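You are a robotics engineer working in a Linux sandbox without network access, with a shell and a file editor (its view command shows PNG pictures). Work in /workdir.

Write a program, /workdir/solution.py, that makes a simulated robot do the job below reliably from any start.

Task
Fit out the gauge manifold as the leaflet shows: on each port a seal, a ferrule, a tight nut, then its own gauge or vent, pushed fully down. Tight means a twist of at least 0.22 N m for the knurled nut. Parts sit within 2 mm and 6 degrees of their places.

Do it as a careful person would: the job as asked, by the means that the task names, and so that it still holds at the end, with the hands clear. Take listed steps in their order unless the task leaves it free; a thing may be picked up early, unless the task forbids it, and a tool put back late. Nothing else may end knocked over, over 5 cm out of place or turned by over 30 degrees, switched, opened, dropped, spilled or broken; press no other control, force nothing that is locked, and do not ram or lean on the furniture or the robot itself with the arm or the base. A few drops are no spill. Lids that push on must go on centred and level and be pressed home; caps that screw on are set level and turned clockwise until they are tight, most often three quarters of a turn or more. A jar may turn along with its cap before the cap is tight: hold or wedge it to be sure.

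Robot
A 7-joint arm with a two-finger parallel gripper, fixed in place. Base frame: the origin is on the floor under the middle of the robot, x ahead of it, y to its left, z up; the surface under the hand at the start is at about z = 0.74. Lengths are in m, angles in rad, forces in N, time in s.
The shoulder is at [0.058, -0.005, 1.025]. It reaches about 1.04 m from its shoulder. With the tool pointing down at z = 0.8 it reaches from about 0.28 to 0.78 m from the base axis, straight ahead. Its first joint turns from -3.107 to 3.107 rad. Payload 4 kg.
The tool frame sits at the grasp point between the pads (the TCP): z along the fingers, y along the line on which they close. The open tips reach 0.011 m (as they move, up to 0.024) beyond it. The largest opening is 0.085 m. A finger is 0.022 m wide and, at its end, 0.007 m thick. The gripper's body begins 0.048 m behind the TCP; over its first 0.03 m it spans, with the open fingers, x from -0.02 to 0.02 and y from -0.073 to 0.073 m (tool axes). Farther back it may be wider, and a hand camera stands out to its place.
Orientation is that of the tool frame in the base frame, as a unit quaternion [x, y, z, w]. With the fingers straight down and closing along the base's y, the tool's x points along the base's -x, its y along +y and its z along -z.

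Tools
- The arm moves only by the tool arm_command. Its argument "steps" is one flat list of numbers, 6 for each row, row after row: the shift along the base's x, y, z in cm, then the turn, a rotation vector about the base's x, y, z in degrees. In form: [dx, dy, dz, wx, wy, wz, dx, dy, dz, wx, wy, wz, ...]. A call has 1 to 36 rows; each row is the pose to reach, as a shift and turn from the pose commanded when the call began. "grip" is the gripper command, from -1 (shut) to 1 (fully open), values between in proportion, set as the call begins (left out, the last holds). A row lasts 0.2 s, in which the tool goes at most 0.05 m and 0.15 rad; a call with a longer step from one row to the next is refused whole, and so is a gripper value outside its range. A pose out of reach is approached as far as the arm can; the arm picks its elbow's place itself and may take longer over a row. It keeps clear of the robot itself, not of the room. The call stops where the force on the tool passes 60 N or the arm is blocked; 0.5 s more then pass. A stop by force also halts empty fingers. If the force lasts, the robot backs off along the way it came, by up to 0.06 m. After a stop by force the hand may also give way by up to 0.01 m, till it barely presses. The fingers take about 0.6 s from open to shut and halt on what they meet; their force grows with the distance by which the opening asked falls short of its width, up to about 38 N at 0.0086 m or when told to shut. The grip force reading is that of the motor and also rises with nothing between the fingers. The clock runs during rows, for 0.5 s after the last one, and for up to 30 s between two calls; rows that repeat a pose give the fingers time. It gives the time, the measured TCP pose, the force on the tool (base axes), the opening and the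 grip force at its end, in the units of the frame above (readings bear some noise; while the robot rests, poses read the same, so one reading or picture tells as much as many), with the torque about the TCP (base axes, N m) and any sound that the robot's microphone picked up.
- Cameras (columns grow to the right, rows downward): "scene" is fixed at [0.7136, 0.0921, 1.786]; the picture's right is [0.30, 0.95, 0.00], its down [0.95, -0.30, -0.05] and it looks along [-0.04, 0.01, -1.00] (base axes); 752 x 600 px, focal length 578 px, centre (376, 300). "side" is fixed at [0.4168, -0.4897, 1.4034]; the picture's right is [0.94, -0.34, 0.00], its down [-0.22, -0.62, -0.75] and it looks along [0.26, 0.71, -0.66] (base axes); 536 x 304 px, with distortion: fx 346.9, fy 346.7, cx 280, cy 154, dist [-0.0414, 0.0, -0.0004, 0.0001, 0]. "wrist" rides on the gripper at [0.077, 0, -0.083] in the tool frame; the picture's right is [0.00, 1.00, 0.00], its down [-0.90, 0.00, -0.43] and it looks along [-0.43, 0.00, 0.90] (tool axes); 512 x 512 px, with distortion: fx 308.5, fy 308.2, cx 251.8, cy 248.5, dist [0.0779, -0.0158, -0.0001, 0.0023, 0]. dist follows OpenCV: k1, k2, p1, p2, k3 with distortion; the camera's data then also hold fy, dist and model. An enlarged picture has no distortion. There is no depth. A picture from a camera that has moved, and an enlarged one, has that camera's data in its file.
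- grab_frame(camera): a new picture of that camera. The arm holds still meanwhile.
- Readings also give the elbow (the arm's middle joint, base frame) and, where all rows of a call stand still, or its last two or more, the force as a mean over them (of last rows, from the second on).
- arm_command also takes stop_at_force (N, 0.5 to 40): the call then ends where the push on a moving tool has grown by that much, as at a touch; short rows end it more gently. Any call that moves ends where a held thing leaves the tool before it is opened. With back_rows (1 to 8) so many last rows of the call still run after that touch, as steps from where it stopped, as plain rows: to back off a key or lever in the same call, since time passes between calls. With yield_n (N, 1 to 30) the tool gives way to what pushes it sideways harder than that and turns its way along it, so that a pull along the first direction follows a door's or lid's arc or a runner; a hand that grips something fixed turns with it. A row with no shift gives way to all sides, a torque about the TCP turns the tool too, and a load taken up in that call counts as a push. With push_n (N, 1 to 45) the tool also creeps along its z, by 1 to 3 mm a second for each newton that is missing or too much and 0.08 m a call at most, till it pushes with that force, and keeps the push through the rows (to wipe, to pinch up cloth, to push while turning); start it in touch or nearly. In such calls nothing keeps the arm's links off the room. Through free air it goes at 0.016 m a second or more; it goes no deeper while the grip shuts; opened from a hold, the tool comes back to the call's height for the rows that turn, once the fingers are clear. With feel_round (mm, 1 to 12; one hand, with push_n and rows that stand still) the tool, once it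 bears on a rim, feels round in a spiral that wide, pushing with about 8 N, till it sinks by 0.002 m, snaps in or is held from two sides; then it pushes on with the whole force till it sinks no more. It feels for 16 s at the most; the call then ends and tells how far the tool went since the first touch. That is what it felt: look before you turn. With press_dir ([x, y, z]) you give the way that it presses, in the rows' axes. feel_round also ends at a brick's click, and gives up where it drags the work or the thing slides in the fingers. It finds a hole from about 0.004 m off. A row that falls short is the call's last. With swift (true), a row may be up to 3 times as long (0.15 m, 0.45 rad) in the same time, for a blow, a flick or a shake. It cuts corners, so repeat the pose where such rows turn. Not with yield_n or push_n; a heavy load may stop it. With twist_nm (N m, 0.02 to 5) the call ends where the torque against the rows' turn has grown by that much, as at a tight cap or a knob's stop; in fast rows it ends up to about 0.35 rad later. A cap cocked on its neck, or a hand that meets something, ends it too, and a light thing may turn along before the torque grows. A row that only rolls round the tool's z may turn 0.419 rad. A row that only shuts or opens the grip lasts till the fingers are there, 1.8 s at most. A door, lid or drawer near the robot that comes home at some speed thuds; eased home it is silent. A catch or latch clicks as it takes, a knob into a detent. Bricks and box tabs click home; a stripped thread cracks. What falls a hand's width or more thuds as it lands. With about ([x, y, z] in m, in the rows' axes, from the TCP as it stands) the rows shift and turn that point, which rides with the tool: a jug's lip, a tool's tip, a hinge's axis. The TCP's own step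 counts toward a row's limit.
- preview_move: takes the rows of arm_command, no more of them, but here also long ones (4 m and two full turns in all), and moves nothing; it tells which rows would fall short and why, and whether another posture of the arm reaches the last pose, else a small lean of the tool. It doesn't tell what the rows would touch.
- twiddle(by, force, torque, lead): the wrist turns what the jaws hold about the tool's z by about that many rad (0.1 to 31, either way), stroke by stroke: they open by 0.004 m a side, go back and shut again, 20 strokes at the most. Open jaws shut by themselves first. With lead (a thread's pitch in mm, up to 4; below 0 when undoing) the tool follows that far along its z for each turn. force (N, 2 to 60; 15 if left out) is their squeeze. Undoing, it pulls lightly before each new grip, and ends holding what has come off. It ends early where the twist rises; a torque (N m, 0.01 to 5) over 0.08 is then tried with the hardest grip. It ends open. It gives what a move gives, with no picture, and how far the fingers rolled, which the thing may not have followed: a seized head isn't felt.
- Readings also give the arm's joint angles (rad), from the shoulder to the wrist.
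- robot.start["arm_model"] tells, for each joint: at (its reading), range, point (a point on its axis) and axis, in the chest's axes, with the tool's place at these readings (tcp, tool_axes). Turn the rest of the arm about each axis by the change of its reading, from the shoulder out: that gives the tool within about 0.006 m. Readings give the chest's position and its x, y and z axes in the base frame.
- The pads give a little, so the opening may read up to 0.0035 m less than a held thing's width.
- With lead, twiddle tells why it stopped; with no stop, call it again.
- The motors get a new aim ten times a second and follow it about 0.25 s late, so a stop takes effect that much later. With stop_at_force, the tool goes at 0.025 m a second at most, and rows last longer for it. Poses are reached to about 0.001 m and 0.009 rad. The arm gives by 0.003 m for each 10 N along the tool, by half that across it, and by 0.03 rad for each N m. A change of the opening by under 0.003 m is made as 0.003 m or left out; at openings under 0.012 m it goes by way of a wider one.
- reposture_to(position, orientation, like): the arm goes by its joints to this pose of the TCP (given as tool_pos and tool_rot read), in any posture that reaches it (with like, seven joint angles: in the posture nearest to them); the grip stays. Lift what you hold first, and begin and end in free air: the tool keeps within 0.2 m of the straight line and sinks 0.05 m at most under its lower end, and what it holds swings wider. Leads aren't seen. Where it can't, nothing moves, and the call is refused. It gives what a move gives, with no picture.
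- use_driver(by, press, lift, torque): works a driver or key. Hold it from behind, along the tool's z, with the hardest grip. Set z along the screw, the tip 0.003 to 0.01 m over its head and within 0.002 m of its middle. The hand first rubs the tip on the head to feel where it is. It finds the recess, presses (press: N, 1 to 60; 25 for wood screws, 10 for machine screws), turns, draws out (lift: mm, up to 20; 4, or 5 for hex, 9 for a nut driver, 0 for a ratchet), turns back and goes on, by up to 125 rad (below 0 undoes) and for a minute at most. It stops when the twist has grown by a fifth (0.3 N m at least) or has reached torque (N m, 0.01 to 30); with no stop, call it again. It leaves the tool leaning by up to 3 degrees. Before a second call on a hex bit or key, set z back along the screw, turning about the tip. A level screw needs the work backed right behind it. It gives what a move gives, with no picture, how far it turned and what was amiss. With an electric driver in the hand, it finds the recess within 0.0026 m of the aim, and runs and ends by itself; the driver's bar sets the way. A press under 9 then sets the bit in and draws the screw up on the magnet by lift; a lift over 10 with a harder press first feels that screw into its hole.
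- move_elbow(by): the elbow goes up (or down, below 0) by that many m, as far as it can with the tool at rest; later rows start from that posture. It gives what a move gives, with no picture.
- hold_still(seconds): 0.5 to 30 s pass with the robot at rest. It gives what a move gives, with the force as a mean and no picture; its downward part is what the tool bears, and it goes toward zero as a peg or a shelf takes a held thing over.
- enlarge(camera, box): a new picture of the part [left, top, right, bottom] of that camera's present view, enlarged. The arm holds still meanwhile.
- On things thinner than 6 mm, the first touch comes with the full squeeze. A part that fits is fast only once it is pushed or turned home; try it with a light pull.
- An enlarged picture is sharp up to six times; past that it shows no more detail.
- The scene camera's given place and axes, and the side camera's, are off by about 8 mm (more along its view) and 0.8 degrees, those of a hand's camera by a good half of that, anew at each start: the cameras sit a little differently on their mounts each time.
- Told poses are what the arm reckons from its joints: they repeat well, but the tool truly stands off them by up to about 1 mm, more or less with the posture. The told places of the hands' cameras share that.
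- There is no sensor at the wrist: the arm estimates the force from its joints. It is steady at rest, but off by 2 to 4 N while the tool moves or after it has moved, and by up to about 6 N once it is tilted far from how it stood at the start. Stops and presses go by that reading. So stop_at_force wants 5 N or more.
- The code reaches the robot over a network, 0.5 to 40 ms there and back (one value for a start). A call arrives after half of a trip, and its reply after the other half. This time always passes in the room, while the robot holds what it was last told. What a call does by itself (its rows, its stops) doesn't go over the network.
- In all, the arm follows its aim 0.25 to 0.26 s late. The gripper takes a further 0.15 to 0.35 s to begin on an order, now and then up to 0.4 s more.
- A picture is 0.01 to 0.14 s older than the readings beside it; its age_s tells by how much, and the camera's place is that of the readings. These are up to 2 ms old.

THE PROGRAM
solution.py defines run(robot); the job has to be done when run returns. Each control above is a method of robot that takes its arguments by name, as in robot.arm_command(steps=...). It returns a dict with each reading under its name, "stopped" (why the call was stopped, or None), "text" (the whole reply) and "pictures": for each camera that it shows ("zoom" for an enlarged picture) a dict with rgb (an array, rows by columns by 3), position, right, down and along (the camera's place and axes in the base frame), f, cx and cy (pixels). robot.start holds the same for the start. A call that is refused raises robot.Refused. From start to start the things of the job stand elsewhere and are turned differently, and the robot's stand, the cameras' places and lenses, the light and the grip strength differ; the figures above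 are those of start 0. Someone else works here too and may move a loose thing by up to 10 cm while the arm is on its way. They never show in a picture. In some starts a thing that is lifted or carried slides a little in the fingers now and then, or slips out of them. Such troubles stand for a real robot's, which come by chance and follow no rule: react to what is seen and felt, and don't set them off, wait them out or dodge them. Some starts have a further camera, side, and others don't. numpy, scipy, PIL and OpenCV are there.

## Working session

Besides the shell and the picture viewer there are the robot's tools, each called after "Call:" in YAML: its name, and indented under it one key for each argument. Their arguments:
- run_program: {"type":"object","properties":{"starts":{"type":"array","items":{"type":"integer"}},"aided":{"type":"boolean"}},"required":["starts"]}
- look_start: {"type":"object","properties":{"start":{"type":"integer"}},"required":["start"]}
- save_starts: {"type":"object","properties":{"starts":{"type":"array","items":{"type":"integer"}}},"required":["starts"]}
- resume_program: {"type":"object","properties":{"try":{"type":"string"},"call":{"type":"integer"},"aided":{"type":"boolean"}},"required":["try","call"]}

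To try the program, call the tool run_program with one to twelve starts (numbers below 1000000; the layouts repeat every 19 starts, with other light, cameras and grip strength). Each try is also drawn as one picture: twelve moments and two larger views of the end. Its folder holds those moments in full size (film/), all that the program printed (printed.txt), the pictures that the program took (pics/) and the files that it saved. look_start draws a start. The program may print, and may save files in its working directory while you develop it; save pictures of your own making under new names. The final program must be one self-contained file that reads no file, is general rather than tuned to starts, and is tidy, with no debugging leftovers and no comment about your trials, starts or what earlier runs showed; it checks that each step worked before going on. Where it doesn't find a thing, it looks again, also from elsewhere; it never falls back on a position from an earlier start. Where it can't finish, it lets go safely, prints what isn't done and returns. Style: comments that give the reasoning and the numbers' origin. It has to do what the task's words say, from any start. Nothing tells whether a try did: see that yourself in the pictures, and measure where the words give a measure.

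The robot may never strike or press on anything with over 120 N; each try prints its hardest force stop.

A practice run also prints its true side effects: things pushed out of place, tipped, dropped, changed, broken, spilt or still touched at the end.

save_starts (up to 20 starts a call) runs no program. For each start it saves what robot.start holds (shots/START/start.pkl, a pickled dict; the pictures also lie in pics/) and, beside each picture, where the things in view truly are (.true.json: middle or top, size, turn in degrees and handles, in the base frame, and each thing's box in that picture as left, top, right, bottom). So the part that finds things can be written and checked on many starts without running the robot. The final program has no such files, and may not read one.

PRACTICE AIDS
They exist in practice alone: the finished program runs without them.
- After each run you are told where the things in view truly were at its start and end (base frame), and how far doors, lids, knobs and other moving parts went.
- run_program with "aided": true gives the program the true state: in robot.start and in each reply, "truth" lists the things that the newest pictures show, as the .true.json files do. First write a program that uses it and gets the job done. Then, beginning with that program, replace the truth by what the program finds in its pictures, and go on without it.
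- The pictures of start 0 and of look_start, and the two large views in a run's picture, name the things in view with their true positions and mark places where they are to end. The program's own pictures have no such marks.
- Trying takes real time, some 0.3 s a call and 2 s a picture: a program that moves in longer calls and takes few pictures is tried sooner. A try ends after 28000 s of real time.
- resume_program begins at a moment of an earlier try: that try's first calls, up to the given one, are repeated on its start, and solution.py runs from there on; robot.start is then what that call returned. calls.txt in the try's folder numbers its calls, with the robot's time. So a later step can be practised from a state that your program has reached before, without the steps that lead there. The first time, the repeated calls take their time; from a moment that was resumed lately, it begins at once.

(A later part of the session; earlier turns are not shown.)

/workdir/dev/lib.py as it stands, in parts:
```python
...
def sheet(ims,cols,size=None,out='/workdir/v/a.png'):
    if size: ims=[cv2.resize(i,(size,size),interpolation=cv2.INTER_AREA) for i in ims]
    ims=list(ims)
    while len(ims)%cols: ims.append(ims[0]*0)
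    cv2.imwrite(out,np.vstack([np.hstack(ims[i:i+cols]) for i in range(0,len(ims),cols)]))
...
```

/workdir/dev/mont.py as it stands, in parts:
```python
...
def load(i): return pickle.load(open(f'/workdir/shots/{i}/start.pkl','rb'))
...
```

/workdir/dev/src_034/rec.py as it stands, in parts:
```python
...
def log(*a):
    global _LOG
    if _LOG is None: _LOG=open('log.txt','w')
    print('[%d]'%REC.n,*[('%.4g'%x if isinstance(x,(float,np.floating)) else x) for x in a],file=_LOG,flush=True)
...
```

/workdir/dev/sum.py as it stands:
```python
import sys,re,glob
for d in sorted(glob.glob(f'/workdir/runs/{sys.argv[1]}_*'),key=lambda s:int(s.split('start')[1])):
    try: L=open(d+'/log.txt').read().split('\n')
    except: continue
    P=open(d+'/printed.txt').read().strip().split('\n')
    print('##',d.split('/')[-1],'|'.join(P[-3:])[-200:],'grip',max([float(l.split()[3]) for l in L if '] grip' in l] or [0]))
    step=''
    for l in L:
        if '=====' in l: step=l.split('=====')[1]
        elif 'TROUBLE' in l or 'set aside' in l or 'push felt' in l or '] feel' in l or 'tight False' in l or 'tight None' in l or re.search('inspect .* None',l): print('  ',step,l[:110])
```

```bash
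cd /workdir; python3 dev/sum.py 034 | cut -c1-150; grep -h STOP runs/034_*/log.txt | cut -c1-260
```

```text
## 034_start29 Not done on port 4 from the end cap: seal, ferrule, nut, tightening, thermal gauge|calls 426 wall 1289 grip 38.3
    seal 0 [35] TROUBLE stopped in row 5: the held thing left the tool; the commanded pose is now the measured one
    seal 0 [40] inspect seal None
    seal 1 [59] inspect seal None
    seal 2 [78] inspect seal None
    seal 3 [97] inspect seal None
    seal 3 [117] TROUBLE no loose seal is to be seen
    seal 3 [121] inspect seal None
    seal 3 [141] TROUBLE no loose seal is to be seen
    ferrule 2 [185] TROUBLE stopped in row 8: the held thing left the tool; the commanded pose is now the measured one
    ferrule 2 [190] inspect ferrule None
    vent fitting 0 [416] feel [ 0.6539 -0.9117  0.1156] stopped in row 2: it sank and bears again, or is held from two sides; the
## 034_start30 calls 467 wall 1099 grip 31.5
    ferrule 0 [108] feel [-0.6212 -0.5431  0.7089] None
    ferrule 0 [112] TROUBLE the arm fell short
    ferrule 3 [163] feel [-0.3985 -0.3943  1.2582] None
    ferrule 3 [165] feel [-0.8985 -1.0943  1.0582] None
    ferrule 3 [166] TROUBLE the ferrule does not go in
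    vent fitting 0 [465] push felt [-1.012  -1.0442  0.7238] stopped in row 2: it sank and bears again, or is held from two sides
## 034_start31 Not done on port 1 from the end cap: vent fitting|Not done on port 4 from the end cap: nut, tightening, thermal gauge|calls 570 wall 11
    nut 1 [224] TROUBLE stopped in row 9: the held thing left the tool; the commanded pose is now the measured one
    nut 3 [344] feel [-1.3745 -1.6109  3.091 ] stopped in row 2: it sank and bears again, or is held from two sides; the
    nut 3 [346] feel [ 0.2255 -2.2109 -4.409 ] stopped in row 2: it sank and bears again, or is held from two sides; the
    nut 3 [356] TROUBLE the nut is not where it was seen
    nut 3 [365] TROUBLE the nut is not where it was seen
    nut 3 [374] TROUBLE the nut is not where it was seen
    nut 3 [383] TROUBLE the nut is not where it was seen
    nut 3 [392] TROUBLE the nut is not where it was seen
    nut 3 [401] TROUBLE the nut is not where it was seen
    nut 3 [410] TROUBLE the nut is not where it was seen
    vent fitting 0 [455] inspect vent fitting None
    vent fitting 0 [461] set aside vent fitting [0.3436 0.6228 0.7533] [0.4725 0.2874 0.7485] True
    vent fitting 0 [475] set aside vent fitting [0.435  0.2613 0.7533] [ 0.5667 -0.0476  0.7485] True
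    vent fitting 0 [489] set aside vent fitting [ 0.5211 -0.0433  0.7533] [0.4725 0.2874 0.7485] True
    vent fitting 0 [496] TROUBLE stopped in row 7: the held thing left the tool; the commanded pose is now the measured one
    vent fitting 0 [499] set aside vent fitting [ 0.5191 -0.0445  0.7533] [0.4725 0.2874 0.7485] True
    vent fitting 0 [513] set aside vent fitting [0.435  0.2613 0.7533] [ 0.5667 -0.0476  0.7485] True
    vent fitting 0 [527] set aside vent fitting [ 0.5211 -0.0433  0.7533] [0.4725 0.2874 0.7485] True
    vent fitting 0 [541] set aside vent fitting [0.435  0.2613 0.7533] [ 0.5667 -0.0476  0.7485] True
    vent fitting 0 [555] set aside vent fitting [ 0.5211 -0.0433  0.7533] [0.4725 0.2874 0.7485] True
## 034_start32 calls 472 wall 1057 grip 23.7
    ferrule 1 [119] TROUBLE stopped in row 9: the held thing left the tool; the commanded pose is now the measured one
    nut 2 [284] TROUBLE stopped in row 8: the held thing left the tool; the commanded pose is now the measured one
## 034_start33 calls 573 wall 1290 grip 32.7
    ferrule 1 [155] feel [-1.3285  0.1517  0.9917] stopped in row 2: it sank and bears again, or is held from two sides; the
    ferrule 3 [191] feel [-2.2011 -1.2531  1.6859] stopped in row 2: it sank and bears again, or is held from two sides; the
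    ferrule 3 [193] feel [ 0.3989 -9.6531  0.0859] None
    ferrule 3 [197] TROUBLE the arm fell short
    vent fitting 0 [478] TROUBLE the arm fell short
    thermal gauge 3 [505] push felt [2.5362 2.1813 1.6229] None
    thermal gauge 3 [511] push felt [2.8612 1.9063 1.5229] None
    thermocouple gauge 2 [530] feel [-0.8288  0.2498 -1.6437] stopped in row 2: it sank and bears again, or is held from two sides; the
    cold cathode gauge 1 [559] push felt [2.3409 2.2062 1.6229] None
    cold cathode gauge 1 [565] TROUBLE the arm fell short
## 034_start34 calls 458 wall 1044 grip 30.8
    thermocouple gauge 2 [386] feel [-2.4064 -1.7095 -1.816 ] None
    thermocouple gauge 2 [390] TROUBLE the arm fell short
## 034_start35 calls 462 wall 1019 grip 41.7
    nut 0 [170] TROUBLE stopped in row 6: the held thing left the tool; the commanded pose is now the measured one
## 034_start36 calls 456 wall 982 grip 37.3
    thermocouple gauge 2 [386] feel [-0.5281 -0.5418 -1.8516] stopped in row 2: it sank and bears again, or is held from two sides; the
## 034_start37 Not done on port 1 from the end cap: vent fitting|calls 590 wall 1231 grip 27.8
    nut 1 [219] TROUBLE the nut is not where it was seen
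    vent fitting 0 [545] TROUBLE no room can be made
    vent fitting 0 [547] TROUBLE no room can be made
    vent fitting 0 [549] TROUBLE no room can be made
    vent fitting 0 [551] TROUBLE no room can be made
    vent fitting 0 [553] TROUBLE no room can be made
    vent fitting 0 [555] TROUBLE no room can be made
    vent fitting 0 [557] TROUBLE no room can be made
    vent fitting 0 [559] TROUBLE no room can be made
    thermocouple gauge 2 [563] inspect thermocouple gauge None
## 034_start38 calls 535 wall 1164 grip 33.9
    cold cathode gauge 1 [504] TROUBLE stopped in row 10: the arm was blocked; the commanded pose is now the measured one
    cold cathode gauge 1 [505] TROUBLE the arm fell short
## 034_start39 calls 462 wall 1035 grip 35.5
    cold cathode gauge 1 [418] TROUBLE stopped in row 6: the held thing left the tool; the commanded pose is now the measured one
## 034_start40 calls 465 wall 1086 grip 41.8
    thermocouple gauge 2 [393] feel [-0.8628 -3.0366 -1.4712] None
    thermocouple gauge 2 [397] TROUBLE the arm fell short
    cold cathode gauge 1 [451] TROUBLE stopped in row 10: the arm was blocked; the commanded pose is now the measured one
[35] STOP [  3.7186 -15.9624  -1.5359] 6 [-0.34  0.84 -0.42  1.11  0.33  1.25  0.16] [-0.14  0.8   0.    1.12  0.    1.22  0.37] [0.6, 0.4, -0.7] stopped in row 5: the held thing left the tool; the commanded pose is 
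[185] STOP [-1.3448  5.7686 -0.6   ] 9 [ 0.09  0.8  -0.13  1.14  0.1   1.21  0.13] [ 0.15  0.8   0.    1.14 -0.    1.21  0.2 ] [-0.3, 0.4, -0.8] stopped in row 8: the held thing left the tool; the commanded pose is 
[112] STOP [-4.6271 -5.4453 -8.2911] 7 [-0.38  0.74 -0.63  1.44  0.46  1.13  0.02] [-0.03  0.65  0.    1.45  0.01  1.05  0.37] [-0.8, 0.3, 0.1] time_s: 191.0
[224] STOP [0.0436 0.4859 0.7129] 9 [-0.14  0.91 -0.67  1.11  0.54  1.28 -0.3 ] [0.16 0.82 0.   1.13 0.   1.19 0.02] [0.6, 0.2, 0.2] stopped in row 9: the held thing left the tool; the commanded pose is 
[496] STOP [ -2.0206   0.3654 -49.419 ] 10 [-0.08  0.6   0.02  1.74 -0.02  0.9   0.02] [-0.09  0.6   0.    1.75  0.    0.9   0.  ] [1.5, 0.3, -1.3] stopped in row 7: the held thing left the tool; the commanded pose is 
[119] STOP [-0.358  -0.2007 -1.2055] 9 [ 0.64  1.14 -0.62  0.55  0.55  1.54  0.28] [ 0.78  1.08  0.    0.56 -0.    1.5   0.45] [1.0, 1.8, -1.3] stopped in row 9: the held thing left the tool; the commanded pose is 
[284] STOP [ 0.471   0.9379 -7.3932] 9 [ 0.19  1.06 -0.65  0.84  0.64  1.02 -0.18] [ 0.41  0.98  0.    0.86 -0.04  0.95  0.12] [0.8, 1.5, -0.5] stopped in row 8: the held thing left the tool; the commanded pose is 
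[197] STOP [-1.879  -0.4578 -8.9141] 7 [ 0.45  0.75 -0.09  1.41  0.7   0.84 -1.47] [ 0.5   0.75  0.    1.41  0.62  0.81 -1.42] [-1.8, 1.4, 0.9] time_s: 325.7
[478] STOP [-0.9443 -0.5189 -8.1771] 6 [-0.23  0.89 -0.36  0.86  0.28  1.44 -0.14] [-0.1   0.86  0.    0.86 -0.    1.42  0.  ] [0.7, 0.5, -0.1] time_s: 913.7
[565] STOP [ -1.3341  -1.0188 -10.1771] 6 [ 0.01  0.84 -0.04  0.85  0.03  1.46 -0.01] [ 0.03  0.84  0.    0.84 -0.    1.46  0.  ] [0.8, 1.3, -0.2] time_s: 1127.3
[390] STOP [-6.8885 -6.4992 -7.016 ] 7 [ 0.04  0.96 -0.6   0.77  0.48  1.52  0.08] [0.23 0.9  0.   0.78 0.   1.47 0.29] [-0.3, 2.3, -0.7] time_s: 801.0
[170] STOP [ -0.1559   0.9372 -60.4335] 9 [ 0.    0.77 -0.49  1.57  0.43  0.91 -0.82] [ 0.29  0.71  0.    1.58  0.    0.85 -0.47] [0.2, -2.6, 1.0] stopped in row 6: the held thing left the tool; the commanded pose is 
[504] STOP [  -8.3531  -12.6233 -102.9535] 10 [ 0.91  1.23  0.27  0.67  0.44  0.71 -0.94] [ 0.84  1.23  0.    0.66  0.76  0.76 -1.07] [2.3, -3.5, -3.5] stopped in row 10: the arm was blocked; the commanded pose is now the 
[505] STOP [ 78.4971 371.3541 116.1   ] 28 [ 0.67  1.14  0.24  0.03  0.08  1.46 -0.25] [ 0.67  0.99  0.    0.38  0.33  1.26 -0.32] [-0.1, -4.5, -3.0] time_s: 979.4
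[418] STOP [  5.8988   2.5308 -65.6969] 9 [ 0.55  1.09 -0.55  0.67  0.55  1.3  -0.37] [ 0.7   1.04  0.    0.68  0.03  1.25 -0.18] [3.1, 0.8, -0.4] stopped in row 6: the held thing left the tool; the commanded pose is 
[397] STOP [-0.7557 -6.3307 -6.5712] 7 [ 0.23  0.91 -0.49  0.85  0.39  1.46  0.1 ] [0.41 0.86 0.   0.87 0.01 1.43 0.29] [-2.4, -0.3, -0.8] time_s: 810.9
[451] STOP [ -11.9579   -9.963  -104.2063] 10 [ 0.76  1.21 -0.08  0.81  0.88  0.35  2.21] [0.79 1.21 0.   0.81 0.75 0.32 2.27] [-0.2, -0.3, -5.1] stopped in row 10: the arm was blocked; the commanded pose is now the 
```

```bash
cd /workdir; cat > dev/drops.py <<'EOF'
import sys; sys.path.insert(0,'dev')
import pickle,glob,os,numpy as np,re
np.set_printoptions(precision=3,suppress=True,linewidth=200)
def light(d):
    out=[]; f=open(f'/workdir/runs/{d}/rec.pkl','rb')
    while True:
        try: out.append(pickle.load(f))
        except EOFError: return out
if __name__=='__main__':
  for run in [r[5:] for a in sys.argv[1:] for r in sorted(glob.glob(f'runs/{a}*')) if os.path.exists(r+'/rec.pkl')]:
    R=light(run)
    for i,(n,kw,o) in enumerate(R):
        if o.get('stopped') and 'left the tool' in o['stopped']:
            g=max(j for j in range(i) if R[j][0]=='arm_command' and 'grip' in R[j][1] and len(R[j][1]['steps'])==6)
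            p0=np.array(R[g][2]['tool_pos'])
            held=min((t for t in R[g][2]['truth'] if t['name'] not in ('seal board','leaflet','gauge holder')),key=lambda t:np.linalg.norm(np.array(t['centre'])-p0))
            print(run,i,held['name'],'grip call',g,'t %.1f'%(o['time_s']-R[g][2]['time_s']),'from',np.array(held['centre']),'tool moved',np.array(o['tool_pos'])-p0)
            before=[np.array(t['centre']) for j in range(max(0,g-8),g) for t in R[j][2].get('truth') or [] if t['name']==held['name'] and np.linalg.norm(np.array(t['centre'])-held['centre'])>0.01]
            for j in (i,i+1,i+3):
                if j<len(R): print('    ',j,[(t['centre'],t.get('tilt')) for t in R[j][2].get('truth') or [] if t['name']==held['name'] and all(np.linalg.norm(b-t['centre'])>0.003 for b in before)])
EOF
python3 dev/drops.py 034 031 029 028
```

```text
034_start29 35 rubber seal grip call 33 t 3.7 from [ 0.66  -0.209  0.757] tool moved [-0.011  0.125  0.121]
     35 [([0.263, -0.075, 0.312], 94)]
     36 [([0.172, -0.032, 0.048], 180)]
     38 [([0.172, -0.032, 0.048], 180)]Traceback (most recent call last):
  File "/workdir/dev/drops.py", line 16, in <module>
    held=min((t for t in R[g][2]['truth'] if t['name'] not in ('seal board','leaflet','gauge holder')),key=lambda t:np.linalg.norm(np.array(t['centre'])-p0))
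ValueError: min() iterable argument is empty
```

```bash
cd /workdir; python3 - <<'EOF'
s=open('dev/drops.py').read()
s=s.replace("held=min((t for t in R[g][2]['truth'] if","held=min((t for j in range(g-6,g+1) for t in R[j][2].get('truth') or [] if")
s=s.replace("            before=","            print('     held',[(t['centre'],t.get('tilt')) for t in R[i-1][2].get('truth') or [] if t['name']==held['name'] and np.linalg.norm(np.array(t['centre'])-R[i-1][2].get('tool_pos',0))<0.06] if R[i-1][2].get('tool_pos') else '', 'width',R[g][2]['width'],R[g][2]['gripper_force'],'->',o['width'],o['stopped'][:17])\n            before=")
open('dev/drops.py','w').write(s)
EOF
python3 dev/drops.py 034 031 029 028
```

```text
034_start29 35 rubber seal grip call 33 t 3.7 from [ 0.66  -0.209  0.757] tool moved [-0.011  0.125  0.121]
     held [([0.661, -0.207, 0.867], 0)] width 0.0128 28.6 -> 0.0044 stopped in row 5:
     35 [([0.263, -0.075, 0.312], 94)]
     36 [([0.172, -0.032, 0.048], 180)]
     38 [([0.172, -0.032, 0.048], 180)]Traceback (most recent call last):
  File "/workdir/dev/drops.py", line 16, in <module>
    held=min((t for j in range(g-6,g+1) for t in R[j][2].get('truth') or [] if t['name'] not in ('seal board','leaflet','gauge holder')),key=lambda t:np.linalg.norm(np.array(t['centre'])-p0))
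ValueError: min() iterable argument is empty
```

```bash
cd /workdir; python3 - <<'EOF'
import sys; sys.path.insert(0,'dev')
from drops import *
R=light('034_start29')
for i in range(178,191):
    n,kw,o=R[i]; print(i,n,o.get('time_s'),o.get('tool_pos'),o.get('width'),len(o.get('truth') or []),[(t['centre'],t.get('tilt')) for t in o.get('truth') or [] if 'ferrule' in t['name']], list((o.get('pictures') or {}).keys()))
print(R[35][2]['text'][:600])
EOF
```

```text
178 arm_command 276.1 [0.528, 0.3261, 0.8895] 0.056 0 [] []
179 enlarge None None None 0 [] ['zoom']
180 arm_command 278.5 [0.5308, 0.3267, 0.7888] 0.036 0 [] []
181 enlarge None None None 0 [] ['zoom']
182 arm_command 281.3 [0.5303, 0.3269, 0.7672] 0.036 0 [] []
183 arm_command 282.4 [0.5303, 0.327, 0.7673] 0.0276 0 [] []
184 arm_command 284.7 [0.5313, 0.3269, 0.8907] 0.0276 0 [] []
185 arm_command 286.8 [0.6465, 0.0928, 0.8977] 0.0176 0 [] []
186 arm_command 287.9 [0.6465, 0.0927, 0.8977] 0.0364 0 [] []
187 arm_command 289.6 [0.6266, 0.0894, 0.9739] 0.0364 0 [] []
188 enlarge None None None 0 [] ['zoom']
189 arm_command 291.4 [0.6597, 0.0969, 0.9078] 0.0364 16 [([0.544, 0.108, 0.754], 90), ([0.685, 0.02, 0.818], 0), ([0.685, -0.06, 0.818], 0), ([0.821, 0.427, 0.745], 0)] []
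190 enlarge None None None 16 [([0.544, 0.108, 0.754], 90), ([0.685, 0.02, 0.818], 0), ([0.685, -0.06, 0.818], 0), ([0.821, 0.427, 0.745], 0)] ['zoom']
time_s: 59.5
tool_pos: [0.6503, -0.0841, 0.8997]
tool_rot: [0.994, 0.112, -0.002, 0.0]
ft_force: [0.6, 0.4, -0.7]
moment: [0.09, 0.08, -0.07]
width: 0.0044
gripper_force: 0.1
joint angles: [-0.337, 0.843, -0.424, 1.112, 0.332, 1.253, 0.162]
elbow: [0.3531, -0.109, 1.3059]
joints allow a turn about the tool's z of: [3.84, -3.316]
chest position: [-0.0001, -0.0001, 1.0249]
chest axes: [[1.0, 0.0001, 0.0], [-0.0001, 1.0, 0.0], [0.0, 0.0, 1.0]]
stopped in row 5: the held thing left the tool; the commanded pose is now the measured one
```

```bash
cd /workdir; python3 - <<'EOF'
s=open('dev/drops.py').read()
s=s[:s.index("            held=")]+'''            name=[m for m in re.findall(r'\\[(\\d+)\\] measure (\\w+)',open(f'runs/{run}/log.txt').read()) if int(m[0])<=i][-1][1]
            def T(j): return [t for t in R[j][2].get('truth') or [] if name in t['name'] and 'board' not in t['name'] and not (name=='thermal' and 'couple' in t['name'])]
            before=[np.array(t['centre']) for j in range(max(0,g-40),g) for t in T(j) if np.linalg.norm(np.array(t['centre'])-p0)>0.06]
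            print(run,i,name,'t %.1f'%(o['time_s']-R[g][2]['time_s']),'calls',i-g,'from',p0,'to',np.array(o['tool_pos']),'w',R[g][2]['width'],R[g][2]['gripper_force'],'->',o['width'],o['stopped'][:17])
            seen=None
            for j in range(i,min(i+9,len(R))):
                now=[(t['centre'],t.get('tilt')) for t in T(j) if all(np.linalg.norm(b-t['centre'])>0.003 for b in before)]
                if now and now!=seen: print('      ',j,now); seen=now
'''
open('dev/drops.py','w').write(s)
EOF
python3 dev/drops.py 034 031 029 028
```

```text
034_start29 35 seal t 3.7 calls 2 from [ 0.661 -0.209  0.779] to [ 0.65  -0.084  0.9  ] w 0.0128 28.6 -> 0.0044 stopped in row 5:
       35 [([0.263, -0.075, 0.312], 94)]
       36 [([0.172, -0.032, 0.048], 180)]
034_start29 185 ferrule t 4.4 calls 2 from [0.53  0.327 0.767] to [0.646 0.093 0.898] w 0.0276 34.7 -> 0.0176 stopped in row 8:
       189 [([0.544, 0.108, 0.754], 90)]
034_start31 224 nut t 2.6 calls 1 from [0.651 0.093 0.765] to [0.652 0.093 0.888] w 0.0405 35.3 -> 0.0316 stopped in row 9:
       224 [([0.68, -0.002, 0.754], 173)]
       225 [([0.68, -0.001, 0.753], 166)]
034_start31 496 vent t 1.8 calls 1 from [ 0.488 -0.04   0.77 ] to [ 0.489 -0.04   0.846] w 0.0332 41.9 -> 0.0257 stopped in row 7:
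       496 [([0.52, -0.044, 0.754], 84)]
034_start32 119 ferrule t 2.2 calls 1 from [0.549 0.479 0.767] to [0.549 0.479 0.889] w 0.0275 23.4 -> 0.0191 stopped in row 9:
       119 [([0.54, 0.482, 0.745], 180)]
034_start32 284 nut t 1.9 calls 1 from [0.767 0.321 0.767] to [0.752 0.313 0.883] w 0.0407 23.5 -> 0.0304 stopped in row 8:
       284 [([0.757, 0.317, 0.75], 1)]
       285 [([0.757, 0.317, 0.749], 0)]
034_start35 170 nut t 1.6 calls 1 from [0.549 0.148 0.764] to [0.549 0.148 0.827] w 0.0409 35.2 -> 0.0318 stopped in row 6:
       170 [([0.546, 0.144, 0.749], 0)]
034_start39 418 cold t 1.4 calls 1 from [0.624 0.461 0.83 ] to [0.623 0.461 0.887] w 0.05 29.0 -> 0.0411 stopped in row 6:
       418 [([0.627, 0.461, 0.795], 0)]
031_start27 86 seal t 3.9 calls 2 from [ 0.302 -0.507  0.779] to [ 0.44  -0.421  0.893] w 0.0132 19.1 -> 0.004 stopped in row 6:
       86 [([0.425, -0.408, 0.747], 26)]
       87 [([0.422, -0.408, 0.742], 0)]
```

```bash
cd /workdir; cat > dev/calls.py <<'EOF'
import sys; sys.path.insert(0,'dev')
from drops import *
R=light(sys.argv[1])
for i in range(int(sys.argv[2]),int(sys.argv[3])+1):
    n,kw,o=R[i]
    if n=='enlarge': print(i,n); continue
    st=np.array(kw.get('steps',[0]*6)).reshape(-1,6)
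    print(i,n,len(st),st[-1].round(1),{k:v for k,v in kw.items() if k not in('steps','like','orientation')},'t',o.get('time_s'),o.get('tool_pos'),'w',o.get('width'),'F',o.get('ft_force'),'q',np.round(o.get('joint angles',0),2),(o.get('stopped') or o.get('refused') or '')[:60])
    if len(sys.argv)>4: print(st.round(2)); print(o['text'][-500:])
EOF
python3 dev/calls.py 034_start38 498 507; python3 dev/calls.py 034_start38 504 504 x;  python3 dev/calls.py 034_start40 448 454
```

```text
498 arm_command 16 [  6.7  51.5  -0.3   5.9 -49.7   6. ] {'grip': 1.0} t 963.2 [0.7511, 0.5543, 0.9474] w 0.0851 F [2.5, -4.1, 0.2] q [ 0.91  1.12  0.26  0.65  0.45  0.72 -0.95] 
499 enlarge
500 arm_command 7 [ 3.5  0.5 -7.8 -0.   0.  -0. ] {'grip': 0.5529411764705883} t 965.6 [0.786, 0.5588, 0.87] w 0.0664 F [0.6, -2.3, 0.6] q [ 0.86  1.31  0.25  0.47  0.44  0.71 -0.94] 
501 enlarge
502 arm_command 19 [ 0.   0.1 -4.5  0.  -0.   0. ] {'stop_at_force': 7} t 970.0 [0.7866, 0.5591, 0.825] w 0.0664 F [1.9, -2.5, 1.5] q [ 0.86  1.37  0.28  0.48  0.44  0.66 -1.  ] 
503 arm_command 1 [0 0 0 0 0 0] {'grip': -0.03529411764705881} t 971.3 [0.7865, 0.5593, 0.8255] w 0.0501 F [1.6, -1.9, 1.9] q [ 0.86  1.37  0.28  0.48  0.44  0.66 -1.  ] 
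504 arm_command 10 [-3.6 -0.7 12.3  0.  -0.  -0. ] {} t 974.3 [0.7422, 0.5399, 0.8461] w 0.0501 F [2.3, -3.5, -3.5] q [ 0.91  1.23  0.27  0.67  0.44  0.71 -0.94] stopped in row 10: the arm was blocked; the commanded pose i
505 arm_command 28 [ -5.7 -48.   10.2   7.1   0.1  79.9] {} t 979.4 [0.7634, 0.4314, 1.0646] w 0.0496 F [-0.1, -4.5, -3.0] q [ 0.67  1.14  0.24  0.03  0.08  1.46 -0.25] 
506 arm_command 17 [-29.4 -23.  -11.6   0.7 -20.7 -86.1] {} t 983.7 [0.4692, 0.2014, 0.9487] w 0.0496 F [0.5, -4.4, -1.3] q [ 1.35  0.85  0.8   1.49  0.26  1.3  -1.98] 
507 enlarge
504 arm_command 10 [-3.6 -0.7 12.3  0.  -0.  -0. ] {} t 974.3 [0.7422, 0.5399, 0.8461] w 0.0501 F [2.3, -3.5, -3.5] q [ 0.91  1.23  0.27  0.67  0.44  0.71 -0.94] stopped in row 10: the arm was blocked; the commanded pose i
[[-0.   -0.    0.43 -0.08 -0.02  0.05]
 [-0.    0.    1.57 -0.05 -0.02  0.03]
 [-0.    0.    2.71 -0.01 -0.02  0.02]
 [-0.    0.    3.84  0.02 -0.02  0.  ]
 [ 0.    0.01  4.53  0.04 -0.02 -0.01]
 [-0.48 -0.09  5.57  0.04 -0.02 -0.01]
 [-1.68 -0.31  8.17  0.04 -0.02 -0.01]
 [-2.88 -0.54 10.77  0.04 -0.02 -0.01]
 [-3.6  -0.68 12.33  0.04 -0.02 -0.01]
 [-3.6  -0.68 12.33  0.04 -0.02 -0.01]]
]
tool_rot: [0.918, 0.097, 0.384, 0.001]
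ft_force: [2.3, -3.5, -3.5]
moment: [0.63, 0.52, 0.41]
width: 0.0501
gripper_force: 30.6
joint angles: [0.913, 1.232, 0.267, 0.67, 0.438, 0.71, -0.944]
elbow: [0.3079, 0.3109, 1.163]
joints allow a turn about the tool's z of: [2.443, -4.189]
chest position: [0.0001, 0.0002, 1.0248]
chest axes: [[1.0, 0.0, -0.0003], [0.0, 1.0, -0.0002], [0.0003, 0.0002, 1.0]]
stops so far: 1
stopped in row 10: the arm was blocked; the commanded pose is now the measured one
448 enlarge
449 arm_command 19 [ 0.1  0.1 -4.5 -0.   0.   0.1] {'stop_at_force': 7} t 922.8 [0.8003, 0.6288, 0.8247] w 0.066 F [-0.5, 0.4, 1.4] q [ 0.75  1.43 -0.1   0.46  0.86  0.35  2.27] 
450 arm_command 1 [0 0 0 0 0 0] {'grip': -0.03529411764705881} t 924.5 [0.8006, 0.6284, 0.8249] w 0.0493 F [-1.0, -0.3, 2.6] q [ 0.74  1.42 -0.11  0.47  0.86  0.34  2.28] 
451 arm_command 10 [-3.9 -2.3 12.3 -0.   0.  -0. ] {} t 927.5 [0.7499, 0.5961, 0.8438] w 0.0493 F [-0.2, -0.3, -5.1] q [ 0.76  1.21 -0.08  0.81  0.88  0.35  2.21] stopped in row 10: the arm was blocked; the commanded pose i
452 arm_command 18 [ -9.8 -42.9  10.4   2.8  -6.3 -39.8] {} t 932.4 [0.6537, 0.1674, 0.9487] w 0.0493 F [-0.5, 0.3, -3.9] q [ 1.38  1.07  1.43  2.04  1.05 -0.4   1.09] 
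453 enlarge
454 enlarge
```

```bash
cd /workdir; cat > dev/lg.sh <<'EOF'
#!/bin/bash
# lg.sh RUN a b [width]
awk -v a=$2 -v b=$3 '{n=substr($1,2,length($1)-2)+0; if(n>=a&&n<=b) print}' /workdir/runs/$1/log.txt | grep -v "\] travel\|\] things\|\] stroke" | cut -c1-${4:-200}
EOF
chmod +x dev/lg.sh; dev/lg.sh 034_start30 100 116; dev/lg.sh 034_start30 156 176; dev/lg.sh 034_start33 148 160;  dev/lg.sh 034_start33 184 202; grep -h "short" runs/034_*/log.txt | awk '$2=="short" && $3<10 {printf "%.1f ", $3}'
```

```text
[100] descend [-0.2681 -0.2269 -0.2081] [-1.1  1.5  0.8] 
[101] grip 0.0267 28.3 [-1.2  1.7  0.6]
[104] hold ferrule w 0.0267 [0.11 0.1  0.61] 2.927 | [-0.03  0.12  0.76] pitch 0.2344 2.927 tilt 0.03964 TRUE [0.  0.6 0.3] tilt 0
[105] port 0 port [0.125 0.1   0.   ] 3.847
[107] descend [-0.097   0.0455  4.0089] [0.1 1.  1.3] stopped in row 18: the force on the tool changed by as much as was asked; the commanded pose now lies on the row's line, as far along as the tool 
[107] short 1.009
[108] feel [-0.6212 -0.5431  0.7089] None
[109] descend [0.     0.     3.7089] [-0.1  7.7 16. ] 
[109] short 0.7089
[112] STOP [-4.6271 -5.4453 -8.2911] 7 [-0.38  0.74 -0.63  1.44  0.46  1.13  0.02] [-0.03  0.65  0.    1.45  0.01  1.05  0.37] [-0.8, 0.3, 0.1] time_s: 191.0
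[112] TROUBLE the arm fell short
[116] inspect ferrule [ 0.225  -0.0625  0.    ]
[116] ===== ferrule 1
[116] plan ferrule [ 0.4662 -0.004   0.7449] tilt 0 higher 0 room 24.31 21.74 cost 0.4028
[156] grip 0.0273 28.1 [0.5 1.4 0. ]
[159] hold ferrule w 0.0273 [ 1.17 -0.06  0.36] 2.871 | [ 1.17 -0.06  0.36] pitch 7.974e-18 2.871 tilt 0.147 TRUE [1.3 0.2 0.5] tilt 0
[160] port 3 port [0.0625 0.1125 0.    ] 4.237
[162] descend [0.4212 0.1246 4.1582] [0.1 1.3 0.6] stopped in row 18: the force on the tool changed by as much as was asked; the commanded pose now lies on the row's line, as far along as the tool got
[162] short 1.158
[163] feel [-0.3985 -0.3943  1.2582] None
[164] descend [-0.1     0.2     4.2582] [-1.1  0.9  0. ] stopped in row 6: the force on the tool changed by as much as was asked; the commanded pose now lies on the row's line, as far along as the too
[164] short 1.258
[165] feel [-0.8985 -1.0943  1.0582] None
[166] descend [0.     0.     4.1582] [0.1 0.8 0.8] stopped in row 6: the force on the tool changed by as much as was asked; the commanded pose now lies on the row's line, as far along as the tool got
[166] short 1.158
[166] TROUBLE the ferrule does not go in
[169] hold ferrule w 0.0267 [-0.14 -0.24 -0.41] 3.041 | [-0.65 -0.21  0.16] pitch 0.7031 3.076 tilt 0 TRUE [-0.8  0.5  0. ] tilt 1
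[170] port 3 port [-0.275  0.275  0.   ] 4.109
[172] descend [-0.1548  0.1766  3.9517] [-0.9  1.2  1.7] stopped in row 18: the force on the tool changed by as much as was asked; the commanded pose now lies on the row's line, as far along as the to
[172] short 0.9517
[148] grip 0.0272 32.3 [ 0.9 -0.4  1.7]
[151] hold ferrule w 0.0272 [ 0.05 -0.42 -0.61] 2.604 | [-0.24 -0.4  -0.31] pitch 0.3906 2.609 tilt -0.1146 TRUE [0.1 0.1 0.4] tilt 0
[152] port 1 port [-0.2    0.125  0.   ] 3.256
[154] descend [ 0.0772 -0.0586  4.0917] [-0.2  1.5  1.5] stopped in row 18: the force on the tool changed by as much as was asked; the commanded pose now lies on the row's line, as far along as the to
[154] short 1.092
[155] feel [-1.3285  0.1517  0.9917] stopped in row 2: it sank and bears again, or is held from two sides; the commanded pose is now the measured one
[156] descend [0.3    0.1    3.9917] [-1.3 -0.2  7. ] 
[156] short 0.9917
[184] grip 0.0272 32.1 [-0.8  0.   1.5]
[187] hold ferrule w 0.0272 [-0.5  -0.11  0.99] 2.769 | [-0.59 -0.1   1.05] pitch 0.4688 2.771 tilt 29.95 TRUE [0.2 0.6 0.9] tilt 0
[188] port 3 port [-0.2     0.0125  0.    ] 4.195
[190] descend [0.4991 0.4375 4.8859] [-0.3  0.5  2.8] stopped in row 18: the force on the tool changed by as much as was asked; the commanded pose now lies on the row's line, as far along as the tool 
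[190] short 1.886
[191] feel [-2.2011 -1.2531  1.6859] stopped in row 2: it sank and bears again, or is held from two sides; the commanded pose is now the measured one
[192] descend [0.     0.     4.5859] [-2.  -0.1  7.1] 
[192] short 1.586
[193] feel [ 0.3989 -9.6531  0.0859] None
[194] descend [0.1    0.     3.0859] [-2.8 -1.  15.2] 
[194] short 0.08592
[197] STOP [-1.879  -0.4578 -8.9141] 7 [ 0.45  0.75 -0.09  1.41  0.7   0.84 -1.47] [ 0.5   0.75  0.    1.41  0.62  0.81 -1.42] [-1.8, 1.4, 0.9] time_s: 325.7
[197] TROUBLE the arm fell short
[201] inspect ferrule [ 1.1625 -9.3     0.    ]
[201] plan ferrule [0.6868 0.171  0.8217] tilt 0 higher 0 room 14.13 15.4 cost 0.02677
-0.7 0.1 -0.6 -0.2 -0.2 -0.7 0.1 1.0 0.7 0.3 0.9 1.2 1.3 1.2 1.0 0.6 0.5 0.5 0.8 -0.8 0.7 -0.1 0.2 0.7 0.1 0.0 -0.0 2.1 -3.1 -1.5 -0.1 1.0 -0.1 0.4 0.8 0.2 0.3 0.1 0.7 -0.3 0.1 1.1 1.0 0.9 1.9 1.6 0.1 -0.1 -0.0 -0.0 0.3 0.5 -0.7 -1.6 -0.3 -0.6 -1.1 -1.0 -1.5 0.0 0.3 0.2 0.4 -1.8 -0.3 0.3 0.2 0.5 0.4 0.3 0.4 0.3 0.1 -0.6 -0.4 0.3 -0.5 -0.2 0.2 -0.1 0.4 -0.0 -0.2 -0.0 -1.9 -1.0 -0.5 -0.1 -0.3 -0.1 0.6 -0.4 0.1 0.3 -0.0 0.3 -0.3 -1.2 -1.4 -0.5 -0.6 0.1 -0.3 0.1 -0.2 -0.3 -0.3 -0.4 -0.8 -0.2 0.0 0.4 0.3 -0.1 -0.1 -0.1 -1.0 -0.7 -0.8 -1.0 0.1 -0.0 0.1 -0.1 -1.5 -0.5 
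```

```bash
cd /workdir; for d in runs/034_*; do echo -n "${d:9} "; grep "\] cal " $d/log.txt | cut -c1-100 | tr '\n' ' '; grep "\] push " $d/log.txt | grep -v felt | awk '{printf "%.1f ", $3}'; echo; done; dev/lg.sh 034_start34 378 396; dev/lg.sh 034_start40 385 398; dev/lg.sh 034_start36 380 388; dev/lg.sh 034_start33 524 532
```

```text
start29 [20] cal [   1.32   -2.05   -4.08   -4.51    2.47   -3.63  685.38   60.58  740.4  1572.03] miss [ 0. 0.3 0.2 -0.0 
start30 [20] cal [   2.73    4.81   -5.08   -0.03   -1.02   12.62  584.65  109.62  739.94 1570.73] miss [ 0. 0.9 0.7 0.7 15.2 
start31 [20] cal [  -1.79   -0.29    1.38    0.1     0.72   -2.83  584.82  260.04  739.98 1569.67] miss [-0. 0.9 0.9 
start32 [20] cal [   1.06   -2.59   -3.07   10.8    -1.46    3.05  685.09  159.65  740.04 1568.51] miss [-0. 1.1 0.9 1.0 1.2 
start33 [20] cal [   2.48   -2.49    5.81   -5.31    1.46    4.41  685.48   60.34  739.74 1569.67] miss [-0. 1.3 1.4 1.5 1.5 1.3 1.4 1.5 1.4 1.3 
start34 [20] cal [  -0.01    4.27   -3.33  -10.09   -9.61   -7.29  684.6   111.23  740.64 1573.53] miss [ 0. -0.4 -0.5 -0.5 -0.5 
start35 [20] cal [   0.55    1.29   -2.98   -6.95    5.62   -3.19  634.87  209.64  739.92 1570.36] miss [-0. 0.4 0.5 0.5 0.5 
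start36 [20] cal [  -1.32   -0.97   -4.19    3.16   -4.86   -6.81  585.68   58.84  740.02 1568.76] miss [ 0. 0.2 0.2 0.4 0.3 
start37 [20] cal [  -2.85    2.95   -4.83   -3.51   -0.71    2.6   685.66  110.87  740.19 1571.74] miss [ 0. 0.4 0.4 0.3 
start38 [20] cal [   1.41   -0.33    0.91    7.64    2.77    7.24  684.88  159.1   740.73 1568.98] miss [ 0. -0.2 -0.4 -0.3 -0.3 
start39 [20] cal [   3.59   -0.92   -3.86   -3.44   -4.83    2.02  584.74  260.06  740.18 1570.09] miss [ 0. 0.2 0.2 0.1 0.2 
start40 [20] cal [   3.31   -1.45   -4.61   -0.35   -2.49    5.86  634.33  210.49  740.97 1570.53] miss [ 0. -0.5 -0.6 -0.8 -0.4 
[378] descend [-0.1808  0.277   0.1256] [-1.5  0.   0.8] 
[379] grip 0.0315 30.8 [-1.3 -0.3  0.7]
[382] hold thermocouple gauge w 0.0315 [ 1.92 -0.56 -1.42] 1.954 | [ 1.54 -0.57 -1.85] pitch 0.5469 1.943 tilt -0.02201 TRUE [ 0.6  1.6 -0.2] tilt 0
[383] port 2 nut [0.2   0.225 0.   ] 3.069
[385] descend [-0.7251 -0.2076 28.284 ] [-0.6  1.  -1.9] stopped in row 15: the force on the tool changed by as much as was asked; the commanded pose now lies on the row's line, as far along as the to
[385] short 25.28
[386] feel [-2.4064 -1.7095 -1.816 ] None
[387] descend [-0.1    0.     1.184] [12.4 11.2  5.2] 
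[387] short -1.816
[390] STOP [-6.8885 -6.4992 -7.016 ] 7 [ 0.04  0.96 -0.6   0.77  0.48  1.52  0.08] [0.23 0.9  0.   0.78 0.   1.47 0.29] [-0.3, 2.3, -0.7] time_s: 801.0
[390] TROUBLE the arm fell short
[394] colour 0.7145
[394] inspect thermocouple gauge [ 0.     0.15  -2.375]
[396] descend [ 1.4044 -0.0752  5.6225] [-2.2  0.6  6.9] 
[396] push -0.3775
[385] descend [-0.1378 -0.0634 -0.1024] [-1.9  0.1  0.5] 
[386] grip 0.0317 33.9 [-2.1  0.1  0.6]
[389] hold thermocouple gauge w 0.0317 [ 2.35 -0.89 -1.47] 1.807 | [ 2.19 -0.87 -1.46] pitch 0.07813 1.808 tilt -0.02901 TRUE [ 1.3 -0.1 -1. ] tilt 0
[390] port 2 nut [0.45   0.0125 0.    ] 3.37
[392] descend [-0.0703 -0.0693 29.4288] [-2.8 -0.6 -0.9] stopped in row 15: the force on the tool changed by as much as was asked; the commanded pose now lies on the row's line, as far along as the to
[392] short 26.43
[393] feel [-0.8628 -3.0366 -1.4712] None
[394] descend [-0.1     0.      1.5288] [-2.3  6.1  6.9] 
[394] short -1.471
[397] STOP [-0.7557 -6.3307 -6.5712] 7 [ 0.23  0.91 -0.49  0.85  0.39  1.46  0.1 ] [0.41 0.86 0.   0.87 0.01 1.43 0.29] [-2.4, -0.3, -0.8] time_s: 810.9
[397] TROUBLE the arm fell short
[382] hold thermocouple gauge w 0.0319 [ 1.96  1.57 -1.45] 1.616 | [ 1.38  1.5  -1.4 ] pitch 0.3906 1.615 tilt 0.1403 TRUE [-0.1 -0.1  0.8] tilt 1
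[383] port 2 nut [ 0.0375 -0.4     0.    ] 2.864
[385] descend [-0.5425 -0.7535 29.0484] [ 0.3 -0.7  1.9] stopped in row 14: the force on the tool changed by as much as was asked; the commanded pose now lies on the row's line, as far along as the to
[385] short 26.05
[386] feel [-0.5281 -0.5418 -1.8516] stopped in row 2: it sank and bears again, or is held from two sides; the commanded pose is now the measured one
[387] descend [0.     0.     1.1484] [-2.2 -0.3  4.7] 
[387] short -1.852
[526] hold thermocouple gauge w 0.0317 [ 1.65 -0.9  -1.34] 1.895 | [ 1.26 -0.85 -1.73] pitch 0.5469 1.917 tilt -0.1466 TRUE [-0.2 -0.4  0.9] tilt 1
[527] port 2 nut [ 0.1   -0.275  0.   ] 3.082
[529] descend [ 0.237  -0.0601 30.1563] [-1.1 -0.4  0.1] stopped in row 14: the force on the tool changed by as much as was asked; the commanded pose now lies on the row's line, as far along as the to
[529] short 27.16
[530] feel [-0.8288  0.2498 -1.6437] stopped in row 2: it sank and bears again, or is held from two sides; the commanded pose is now the measured one
[531] descend [-0.1     0.      1.3563] [0.9 1.6 3.1] 
[531] short -1.644
```

```bash
cd /workdir; cat > dev/holds.py <<'EOF'
import re,glob,sys,numpy as np
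np.set_printoptions(precision=1,suppress=True,linewidth=200)
S={}
for f in [f for a in sys.argv[1:] for f in sorted(glob.glob(f'runs/{a}*/log.txt'))]:
    for l in open(f):
        m=re.match(r'\[(\d+)\] hold (.*) w (\S+) \[(.*?)\] (\S+) \| \[(.*?)\] pitch (\S+) (\S+) tilt (\S+) TRUE \[(.*?)\] tilt (\d+)',l)
        if not m: continue
        v=lambda s:np.array(s.split(),float)
        est,pit,tr=v(m[4]),v(m[6]),v(m[10]); S.setdefault(m[2],[]).append([*(est-tr),*tr,float(m[9])])
        if np.abs(tr).max()>2 or np.abs(est-tr).max()>2.5 or int(m[11])>2 and abs(int(m[11])-84)>10: print(f[5:-8],m[1],m[2][:8],'est',est,m[5],'pitched',pit,m[7],m[8],'tilt',m[9][:4],'TRUE',tr,m[11])
for k,x in S.items():
    x=np.array(x); print(k,len(x),'err mean',x[:,:3].mean(0),'sd',x[:,:3].std(0),'true sd',x[:,3:6].std(0))
EOF
python3 dev/holds.py 034 029 028
```

```text
034_start31 340 nut est [-3.  -0.5  3.8] 0.9387 pitched [-1.1 -0.6  6.2] 11.95 1.176 tilt 10.0 TRUE [ 1.9 -1.   4.5] 166
034_start32 131 ferrule est [ 0.6 -0.1  0.3] 2.619 pitched [ 0.3 -0.1  0.6] 0.4687 2.638 tilt -0.1 TRUE [ 0.1 -0.2 -0.2] 180
034_start33 100 seal est [ 0.7 -0.7  0. ] 3.477 pitched [ 0.6 -0.7  0. ] 1.328 3.882 tilt 0.13 TRUE [1.  0.2 0.7] 179
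034_start35 390 thermoco est [ 1.7 -0.1 -5.7] 2.133 pitched [ 1.6 -0.1 -5.6] 0.07812 2.134 tilt -0.0 TRUE [-0.4 -0.9 -4.1] 0
034_start35 450 vent fit est [ 0.1 -0.2 -2.8] 3.378 pitched [ 1.3 -0.2 -2.9] -0.7812 3.401 tilt 29.5 TRUE [-1.  -0.  -2.7] 1
034_start38 507 cold cat est [1.3 0.  0.6] 4.095 pitched [-7.6 -0.  -1.2] 4.375 4.459 tilt 49.8 TRUE [ 0.8 -0.1  2.1] 2
034_start40 87 seal est [ 0.6 -0.6  0. ] 3.32 pitched [ 0.5 -0.6  0. ] 0.5469 3.307 tilt 0.40 TRUE [0.1 0.6 0.1] 4
029_start1 36 seal est [ 1.6  0.5 -1.9] 5.2 pitched [ 1.2  0.5 -1.3] 0.5469 5.243 tilt -0.1 TRUE [ 2.4  0.1 -1.3] 0
029_start1 449 vent fit est [ 1.9 -0.  -4.6] 2.658 pitched [ 1.8 -0.1 -4.8] 0.3125 2.667 tilt -0.0 TRUE [ 0.6 -0.8 -0.5] 0
029_start1 489 thermoco est [-1.5  0.7 -4.3] 3.554 pitched [ 1.2  0.6 -2.5] -1.25 3.118 tilt 50.0 TRUE [ 1.   0.8 -0.9] 0
029_start10 36 seal est [ 1.   0.6 -2. ] 4.782 pitched [ 1.   0.6 -2. ] 1.541e-18 4.782 tilt 0.12 TRUE [-0.7  0.6  1.2] 1
029_start10 52 seal est [ 2.   0.4 -2. ] 4.919 pitched [ 2.3  0.3 -2.4] -0.4688 4.926 tilt -0.1 TRUE [-0.2 -0.1  0.8] 0
029_start10 84 seal est [ 1.6  0.2 -1.9] 4.089 pitched [ 2.3  0.2 -2.9] -0.9375 4.116 tilt 0 TRUE [ 0.1 -0.4  0.9] 0
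029_start10 519 vent fit est [ 0.3  0.8 -3.9] 4.048 pitched [ 0.8  0.8 -4. ] -0.3125 4.06 tilt 29.9 TRUE [-0.3  0.2  1. ] 0
029_start12 581 thermoco est [ 2.5  0.3 -2.4] 1.909 pitched [ 1.5  0.4 -3.9] 1.641 2.122 tilt 0 TRUE [0.5 0.2 0.5] 0
029_start12 602 cold cat est [-0.5  0.2  1.8] 4.005 pitched [0.  0.1 1.8] -0.3125 4.025 tilt 40.0 TRUE [-0.1  0.3  2.3] 0
029_start18 80 seal est [0.1 0.  0.1] 4.343 pitched [ 0.3  0.  -0.2] -0.1563 4.348 tilt 0.21 TRUE [-1.7 -0.   0.7] 3
029_start18 98 seal est [ 3.  -0.3 -3.5] 4.735 pitched [ 0.7 -0.2 -0.6] 3.125 5.726 tilt -0.0 TRUE [-1.   0.4  1.4] 3
029_start2 380 thermoco est [ 2.1  1.6 -1.9] 1.629 pitched [ 1.3  1.6 -3. ] 1.406 1.991 tilt 0.03 TRUE [-0.7  0.2 -0.5] 1
029_start3 36 seal est [ 2.3 -0.5 -1.6] 5.153 pitched [ 2.3 -0.5 -1.6] -0.07813 5.152 tilt 0.08 TRUE [-0.5  0.3  0.2] 1
029_start3 52 seal est [ 1.7 -0.4 -2. ] 5.018 pitched [ 1.8 -0.4 -2.2] -0.1562 5.02 tilt -0.0 TRUE [-1.2  0.2  0.6] 1
029_start3 68 seal est [ 1.6 -0.3 -1.9] 4.984 pitched [ 1.6 -0.3 -1.9] -0.07813 4.987 tilt 0.33 TRUE [-1.  -0.1  0.7] 0
029_start3 286 nut est [-1.1 -0.5  0.6] 2.754 pitched [-1.1 -0.5  0.6] 0.07813 2.755 tilt 0.05 TRUE [-2.4 -0.   0.6] 0
029_start3 415 vent fit est [ 2.7  0.1 -4.6] 2.346 pitched [ 1.8  0.5 -4.5] 0.7031 2.355 tilt -0.2 TRUE [-1.3  0.6 -0. ] 1
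029_start5 455 vent fit est [ 1.7  0.7 -4.4] 2.42 pitched [ 1.7  0.7 -4.4] 9.21e-19 2.42 tilt -0.1 TRUE [-0.4  0.3 -0.6] 0
029_start6 544 vent fit est [ 1.8 -0.5 -4.5] 2.216 pitched [ 1.6 -0.4 -5.3] 0.7031 2.25 tilt 0.01 TRUE [-0.2  0.1  0.6] 0
029_start6 582 cold cat est [-1.6 -0.8 -4.5] 3.714 pitched [-5.  -0.8 -3.1] 2.031 3.981 tilt 51.8 TRUE [1.2 0.4 1.4] 2
seal 79 err mean [ 0.6 -0.  -0.8] sd [0.9 0.6 1.1] true sd [0.8 0.4 0.6]
ferrule 75 err mean [ 0.1 -0.1  0.1] sd [0.6 0.7 0.6] true sd [0.7 0.5 0.7]
nut 72 err mean [-0.2  0.   0.1] sd [0.8 0.7 0.5] true sd [0.7 0.5 0.8]
thermocouple gauge 18 err mean [ 1.2  0.2 -1.6] sd [1.3 0.9 0.8] true sd [0.8 0.6 1.1]
thermal gauge 15 err mean [ 0.4  0.1 -0.3] sd [0.9 0.8 0.6] true sd [0.8 0.4 0.4]
cold cathode gauge 19 err mean [-0.   0.1 -0.7] sd [0.9 0.8 1.3] true sd [0.7 0.5 0.8]
vent fitting 21 err mean [ 0.8 -0.1 -0.7] sd [1.  0.7 2.3] true sd [0.5 0.6 1. ]
```

```bash
cd /workdir; cat dev/t9.py dev/t10.py; python3 - <<'EOF'
import sys; sys.path.insert(0,'dev')
from lib import *
sheet([cv2.imread(f'runs/034_start{s}/d{n:04d}.jpg') for s,n in ((34,382),(40,389),(36,382))],3,420)
EOF
```

```text
import sys; sys.path.insert(0,'dev')
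from lib import *
exec(src('a_head','b_vision'))
P=lambda p: p and Pose(np.array(p[0]),np.array(p[1]))
def fits(run):
    f=open(f'runs/{run}/fits.pkl','rb'); out=[]
    while True:
        try: out.append(pickle.load(f))
        except EOFError: return out
N={s.name:s for s in RINGS+GAUGES+(PORT,)}
if __name__=='__main__':
    R=recs('029_start1'); ims=[]
    for n,name,pose,nom,cam,unseen,gain in fits('029_start1'):
        if name in ('thermocouple gauge','vent fitting') and n in (444,449,484,489):
            v=View(R[n][2]['pictures']['zoom']); v.camera=P(cam)
            im=(255*(bgr(v)/255.)**0.6).astype(np.uint8); im=cv2.resize(im,None,fx=1.5,fy=1.5,interpolation=cv2.INTER_CUBIC)
            s=N[name]; q=P(nom) if n in (449,489) else P(pose)
            for u in v.pixels(q(s.edges(q.local(v.camera.p))[0])): cv2.circle(im,(int(round(u[0]*1.5+.25)),int(round(u[1]*1.5+.25))),1,(0,0,255),-1)
            ims.append(im[:,im.shape[1]//4:-im.shape[1]//4]); print(n,name,im.shape)
    sheet(ims,len(ims))
import sys; sys.path.insert(0,'dev')
from t9 import *
import re
def views_of(runs):
    out={g.name:[] for g in GAUGES}
    for run in runs:
        R=recs(run); L=open(f'runs/{run}/log.txt').read()
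        for n,nm,pose,nom,cam,unseen,gain in fits(run):
            kind=re.search(r'\[%d\] (measure|hold|inspect)'%n,L)
            if nm not in out or not kind: continue
            kind=kind.group(1); v=View(R[n][2]['pictures']['zoom'],gain=gain); v.camera=P(cam); v.unseen=cv2.imdecode(unseen,0)
            q=P(pose) if kind=='measure' else P(nom)
            if q.axis[2]>0.99 and (kind!='inspect' or abs(P(pose).p[2]-q.p[2])<0.006): out[nm].append([v,q,kind])
    return out
def crease_score(V,s,r,z):
    tot=0;cnt=0
    for v,q,kind in V:
        pts=circle(r*MM,z*MM,72); ways=unit(np.cross(UP,pts)); eye=q.local(v.camera.p)
        ok=~s.hides(pts+unit(pts*[1,1,0])*0.0007+UP*0.0007,eye)&v.sees(q(pts))
        if ok.sum()<10: continue
        pts,ways=q(pts[ok]),ways[ok]@q.R.T
        tx,ty=unit(v.pixels(pts+ways*MM)-v.pixels(pts)).T; sl=v.sample(v.slopes,pts)
        tot+=(np.abs(sl[:,0]*ty*ty-2*sl[:,1]*tx*ty+sl[:,2]*tx*tx)**.25-np.abs(sl[:,0]*tx*tx+2*sl[:,1]*tx*ty+sl[:,2]*ty*ty)**.25).sum(); cnt+=ok.sum()
    return tot/max(cnt,1)
if __name__=='__main__':
  A=views_of(sys.argv[1:]); ims=[]
  for g in GAUGES:
    V=A[g.name]
    for x in V:
        x[1],sc=fit_shape(x[0],g,x[1],sideways(0.4*MM,5)); print(g.name,x[2],'%.2f'%sc,end='; ')
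    print()
    rs=np.arange(2,27,0.2); zs=np.arange(g.height/MM+4,g.height/MM-34,-0.4)
    S=np.array([[crease_score(V,g,r,z) for r in rs] for z in zs]); pk=[]
    im=cv2.resize(np.clip(S*55,0,255).astype(np.uint8),None,fx=3,fy=6,interpolation=cv2.INTER_NEAREST); im=cv2.cvtColor(im,cv2.COLOR_GRAY2BGR)
    cv2.polylines(im,[np.array([((r/MM-2)/0.2*3+1,(zs[0]-z/MM)/0.4*6+3) for r,z in g.outline]).astype(np.int32)],False,(0,0,255)); ims.append(im)
    for _ in range(8):
        i,j=np.unravel_index(S.argmax(),S.shape); pk.append((round(rs[j],1),round(zs[i],1),round(float(S[i,j]),1))); S[max(0,i-4):i+5,max(0,j-4):j+5]=0
    print('  ',[tuple(map(float,p)) for p in pk])
  sheet(ims,4)
```

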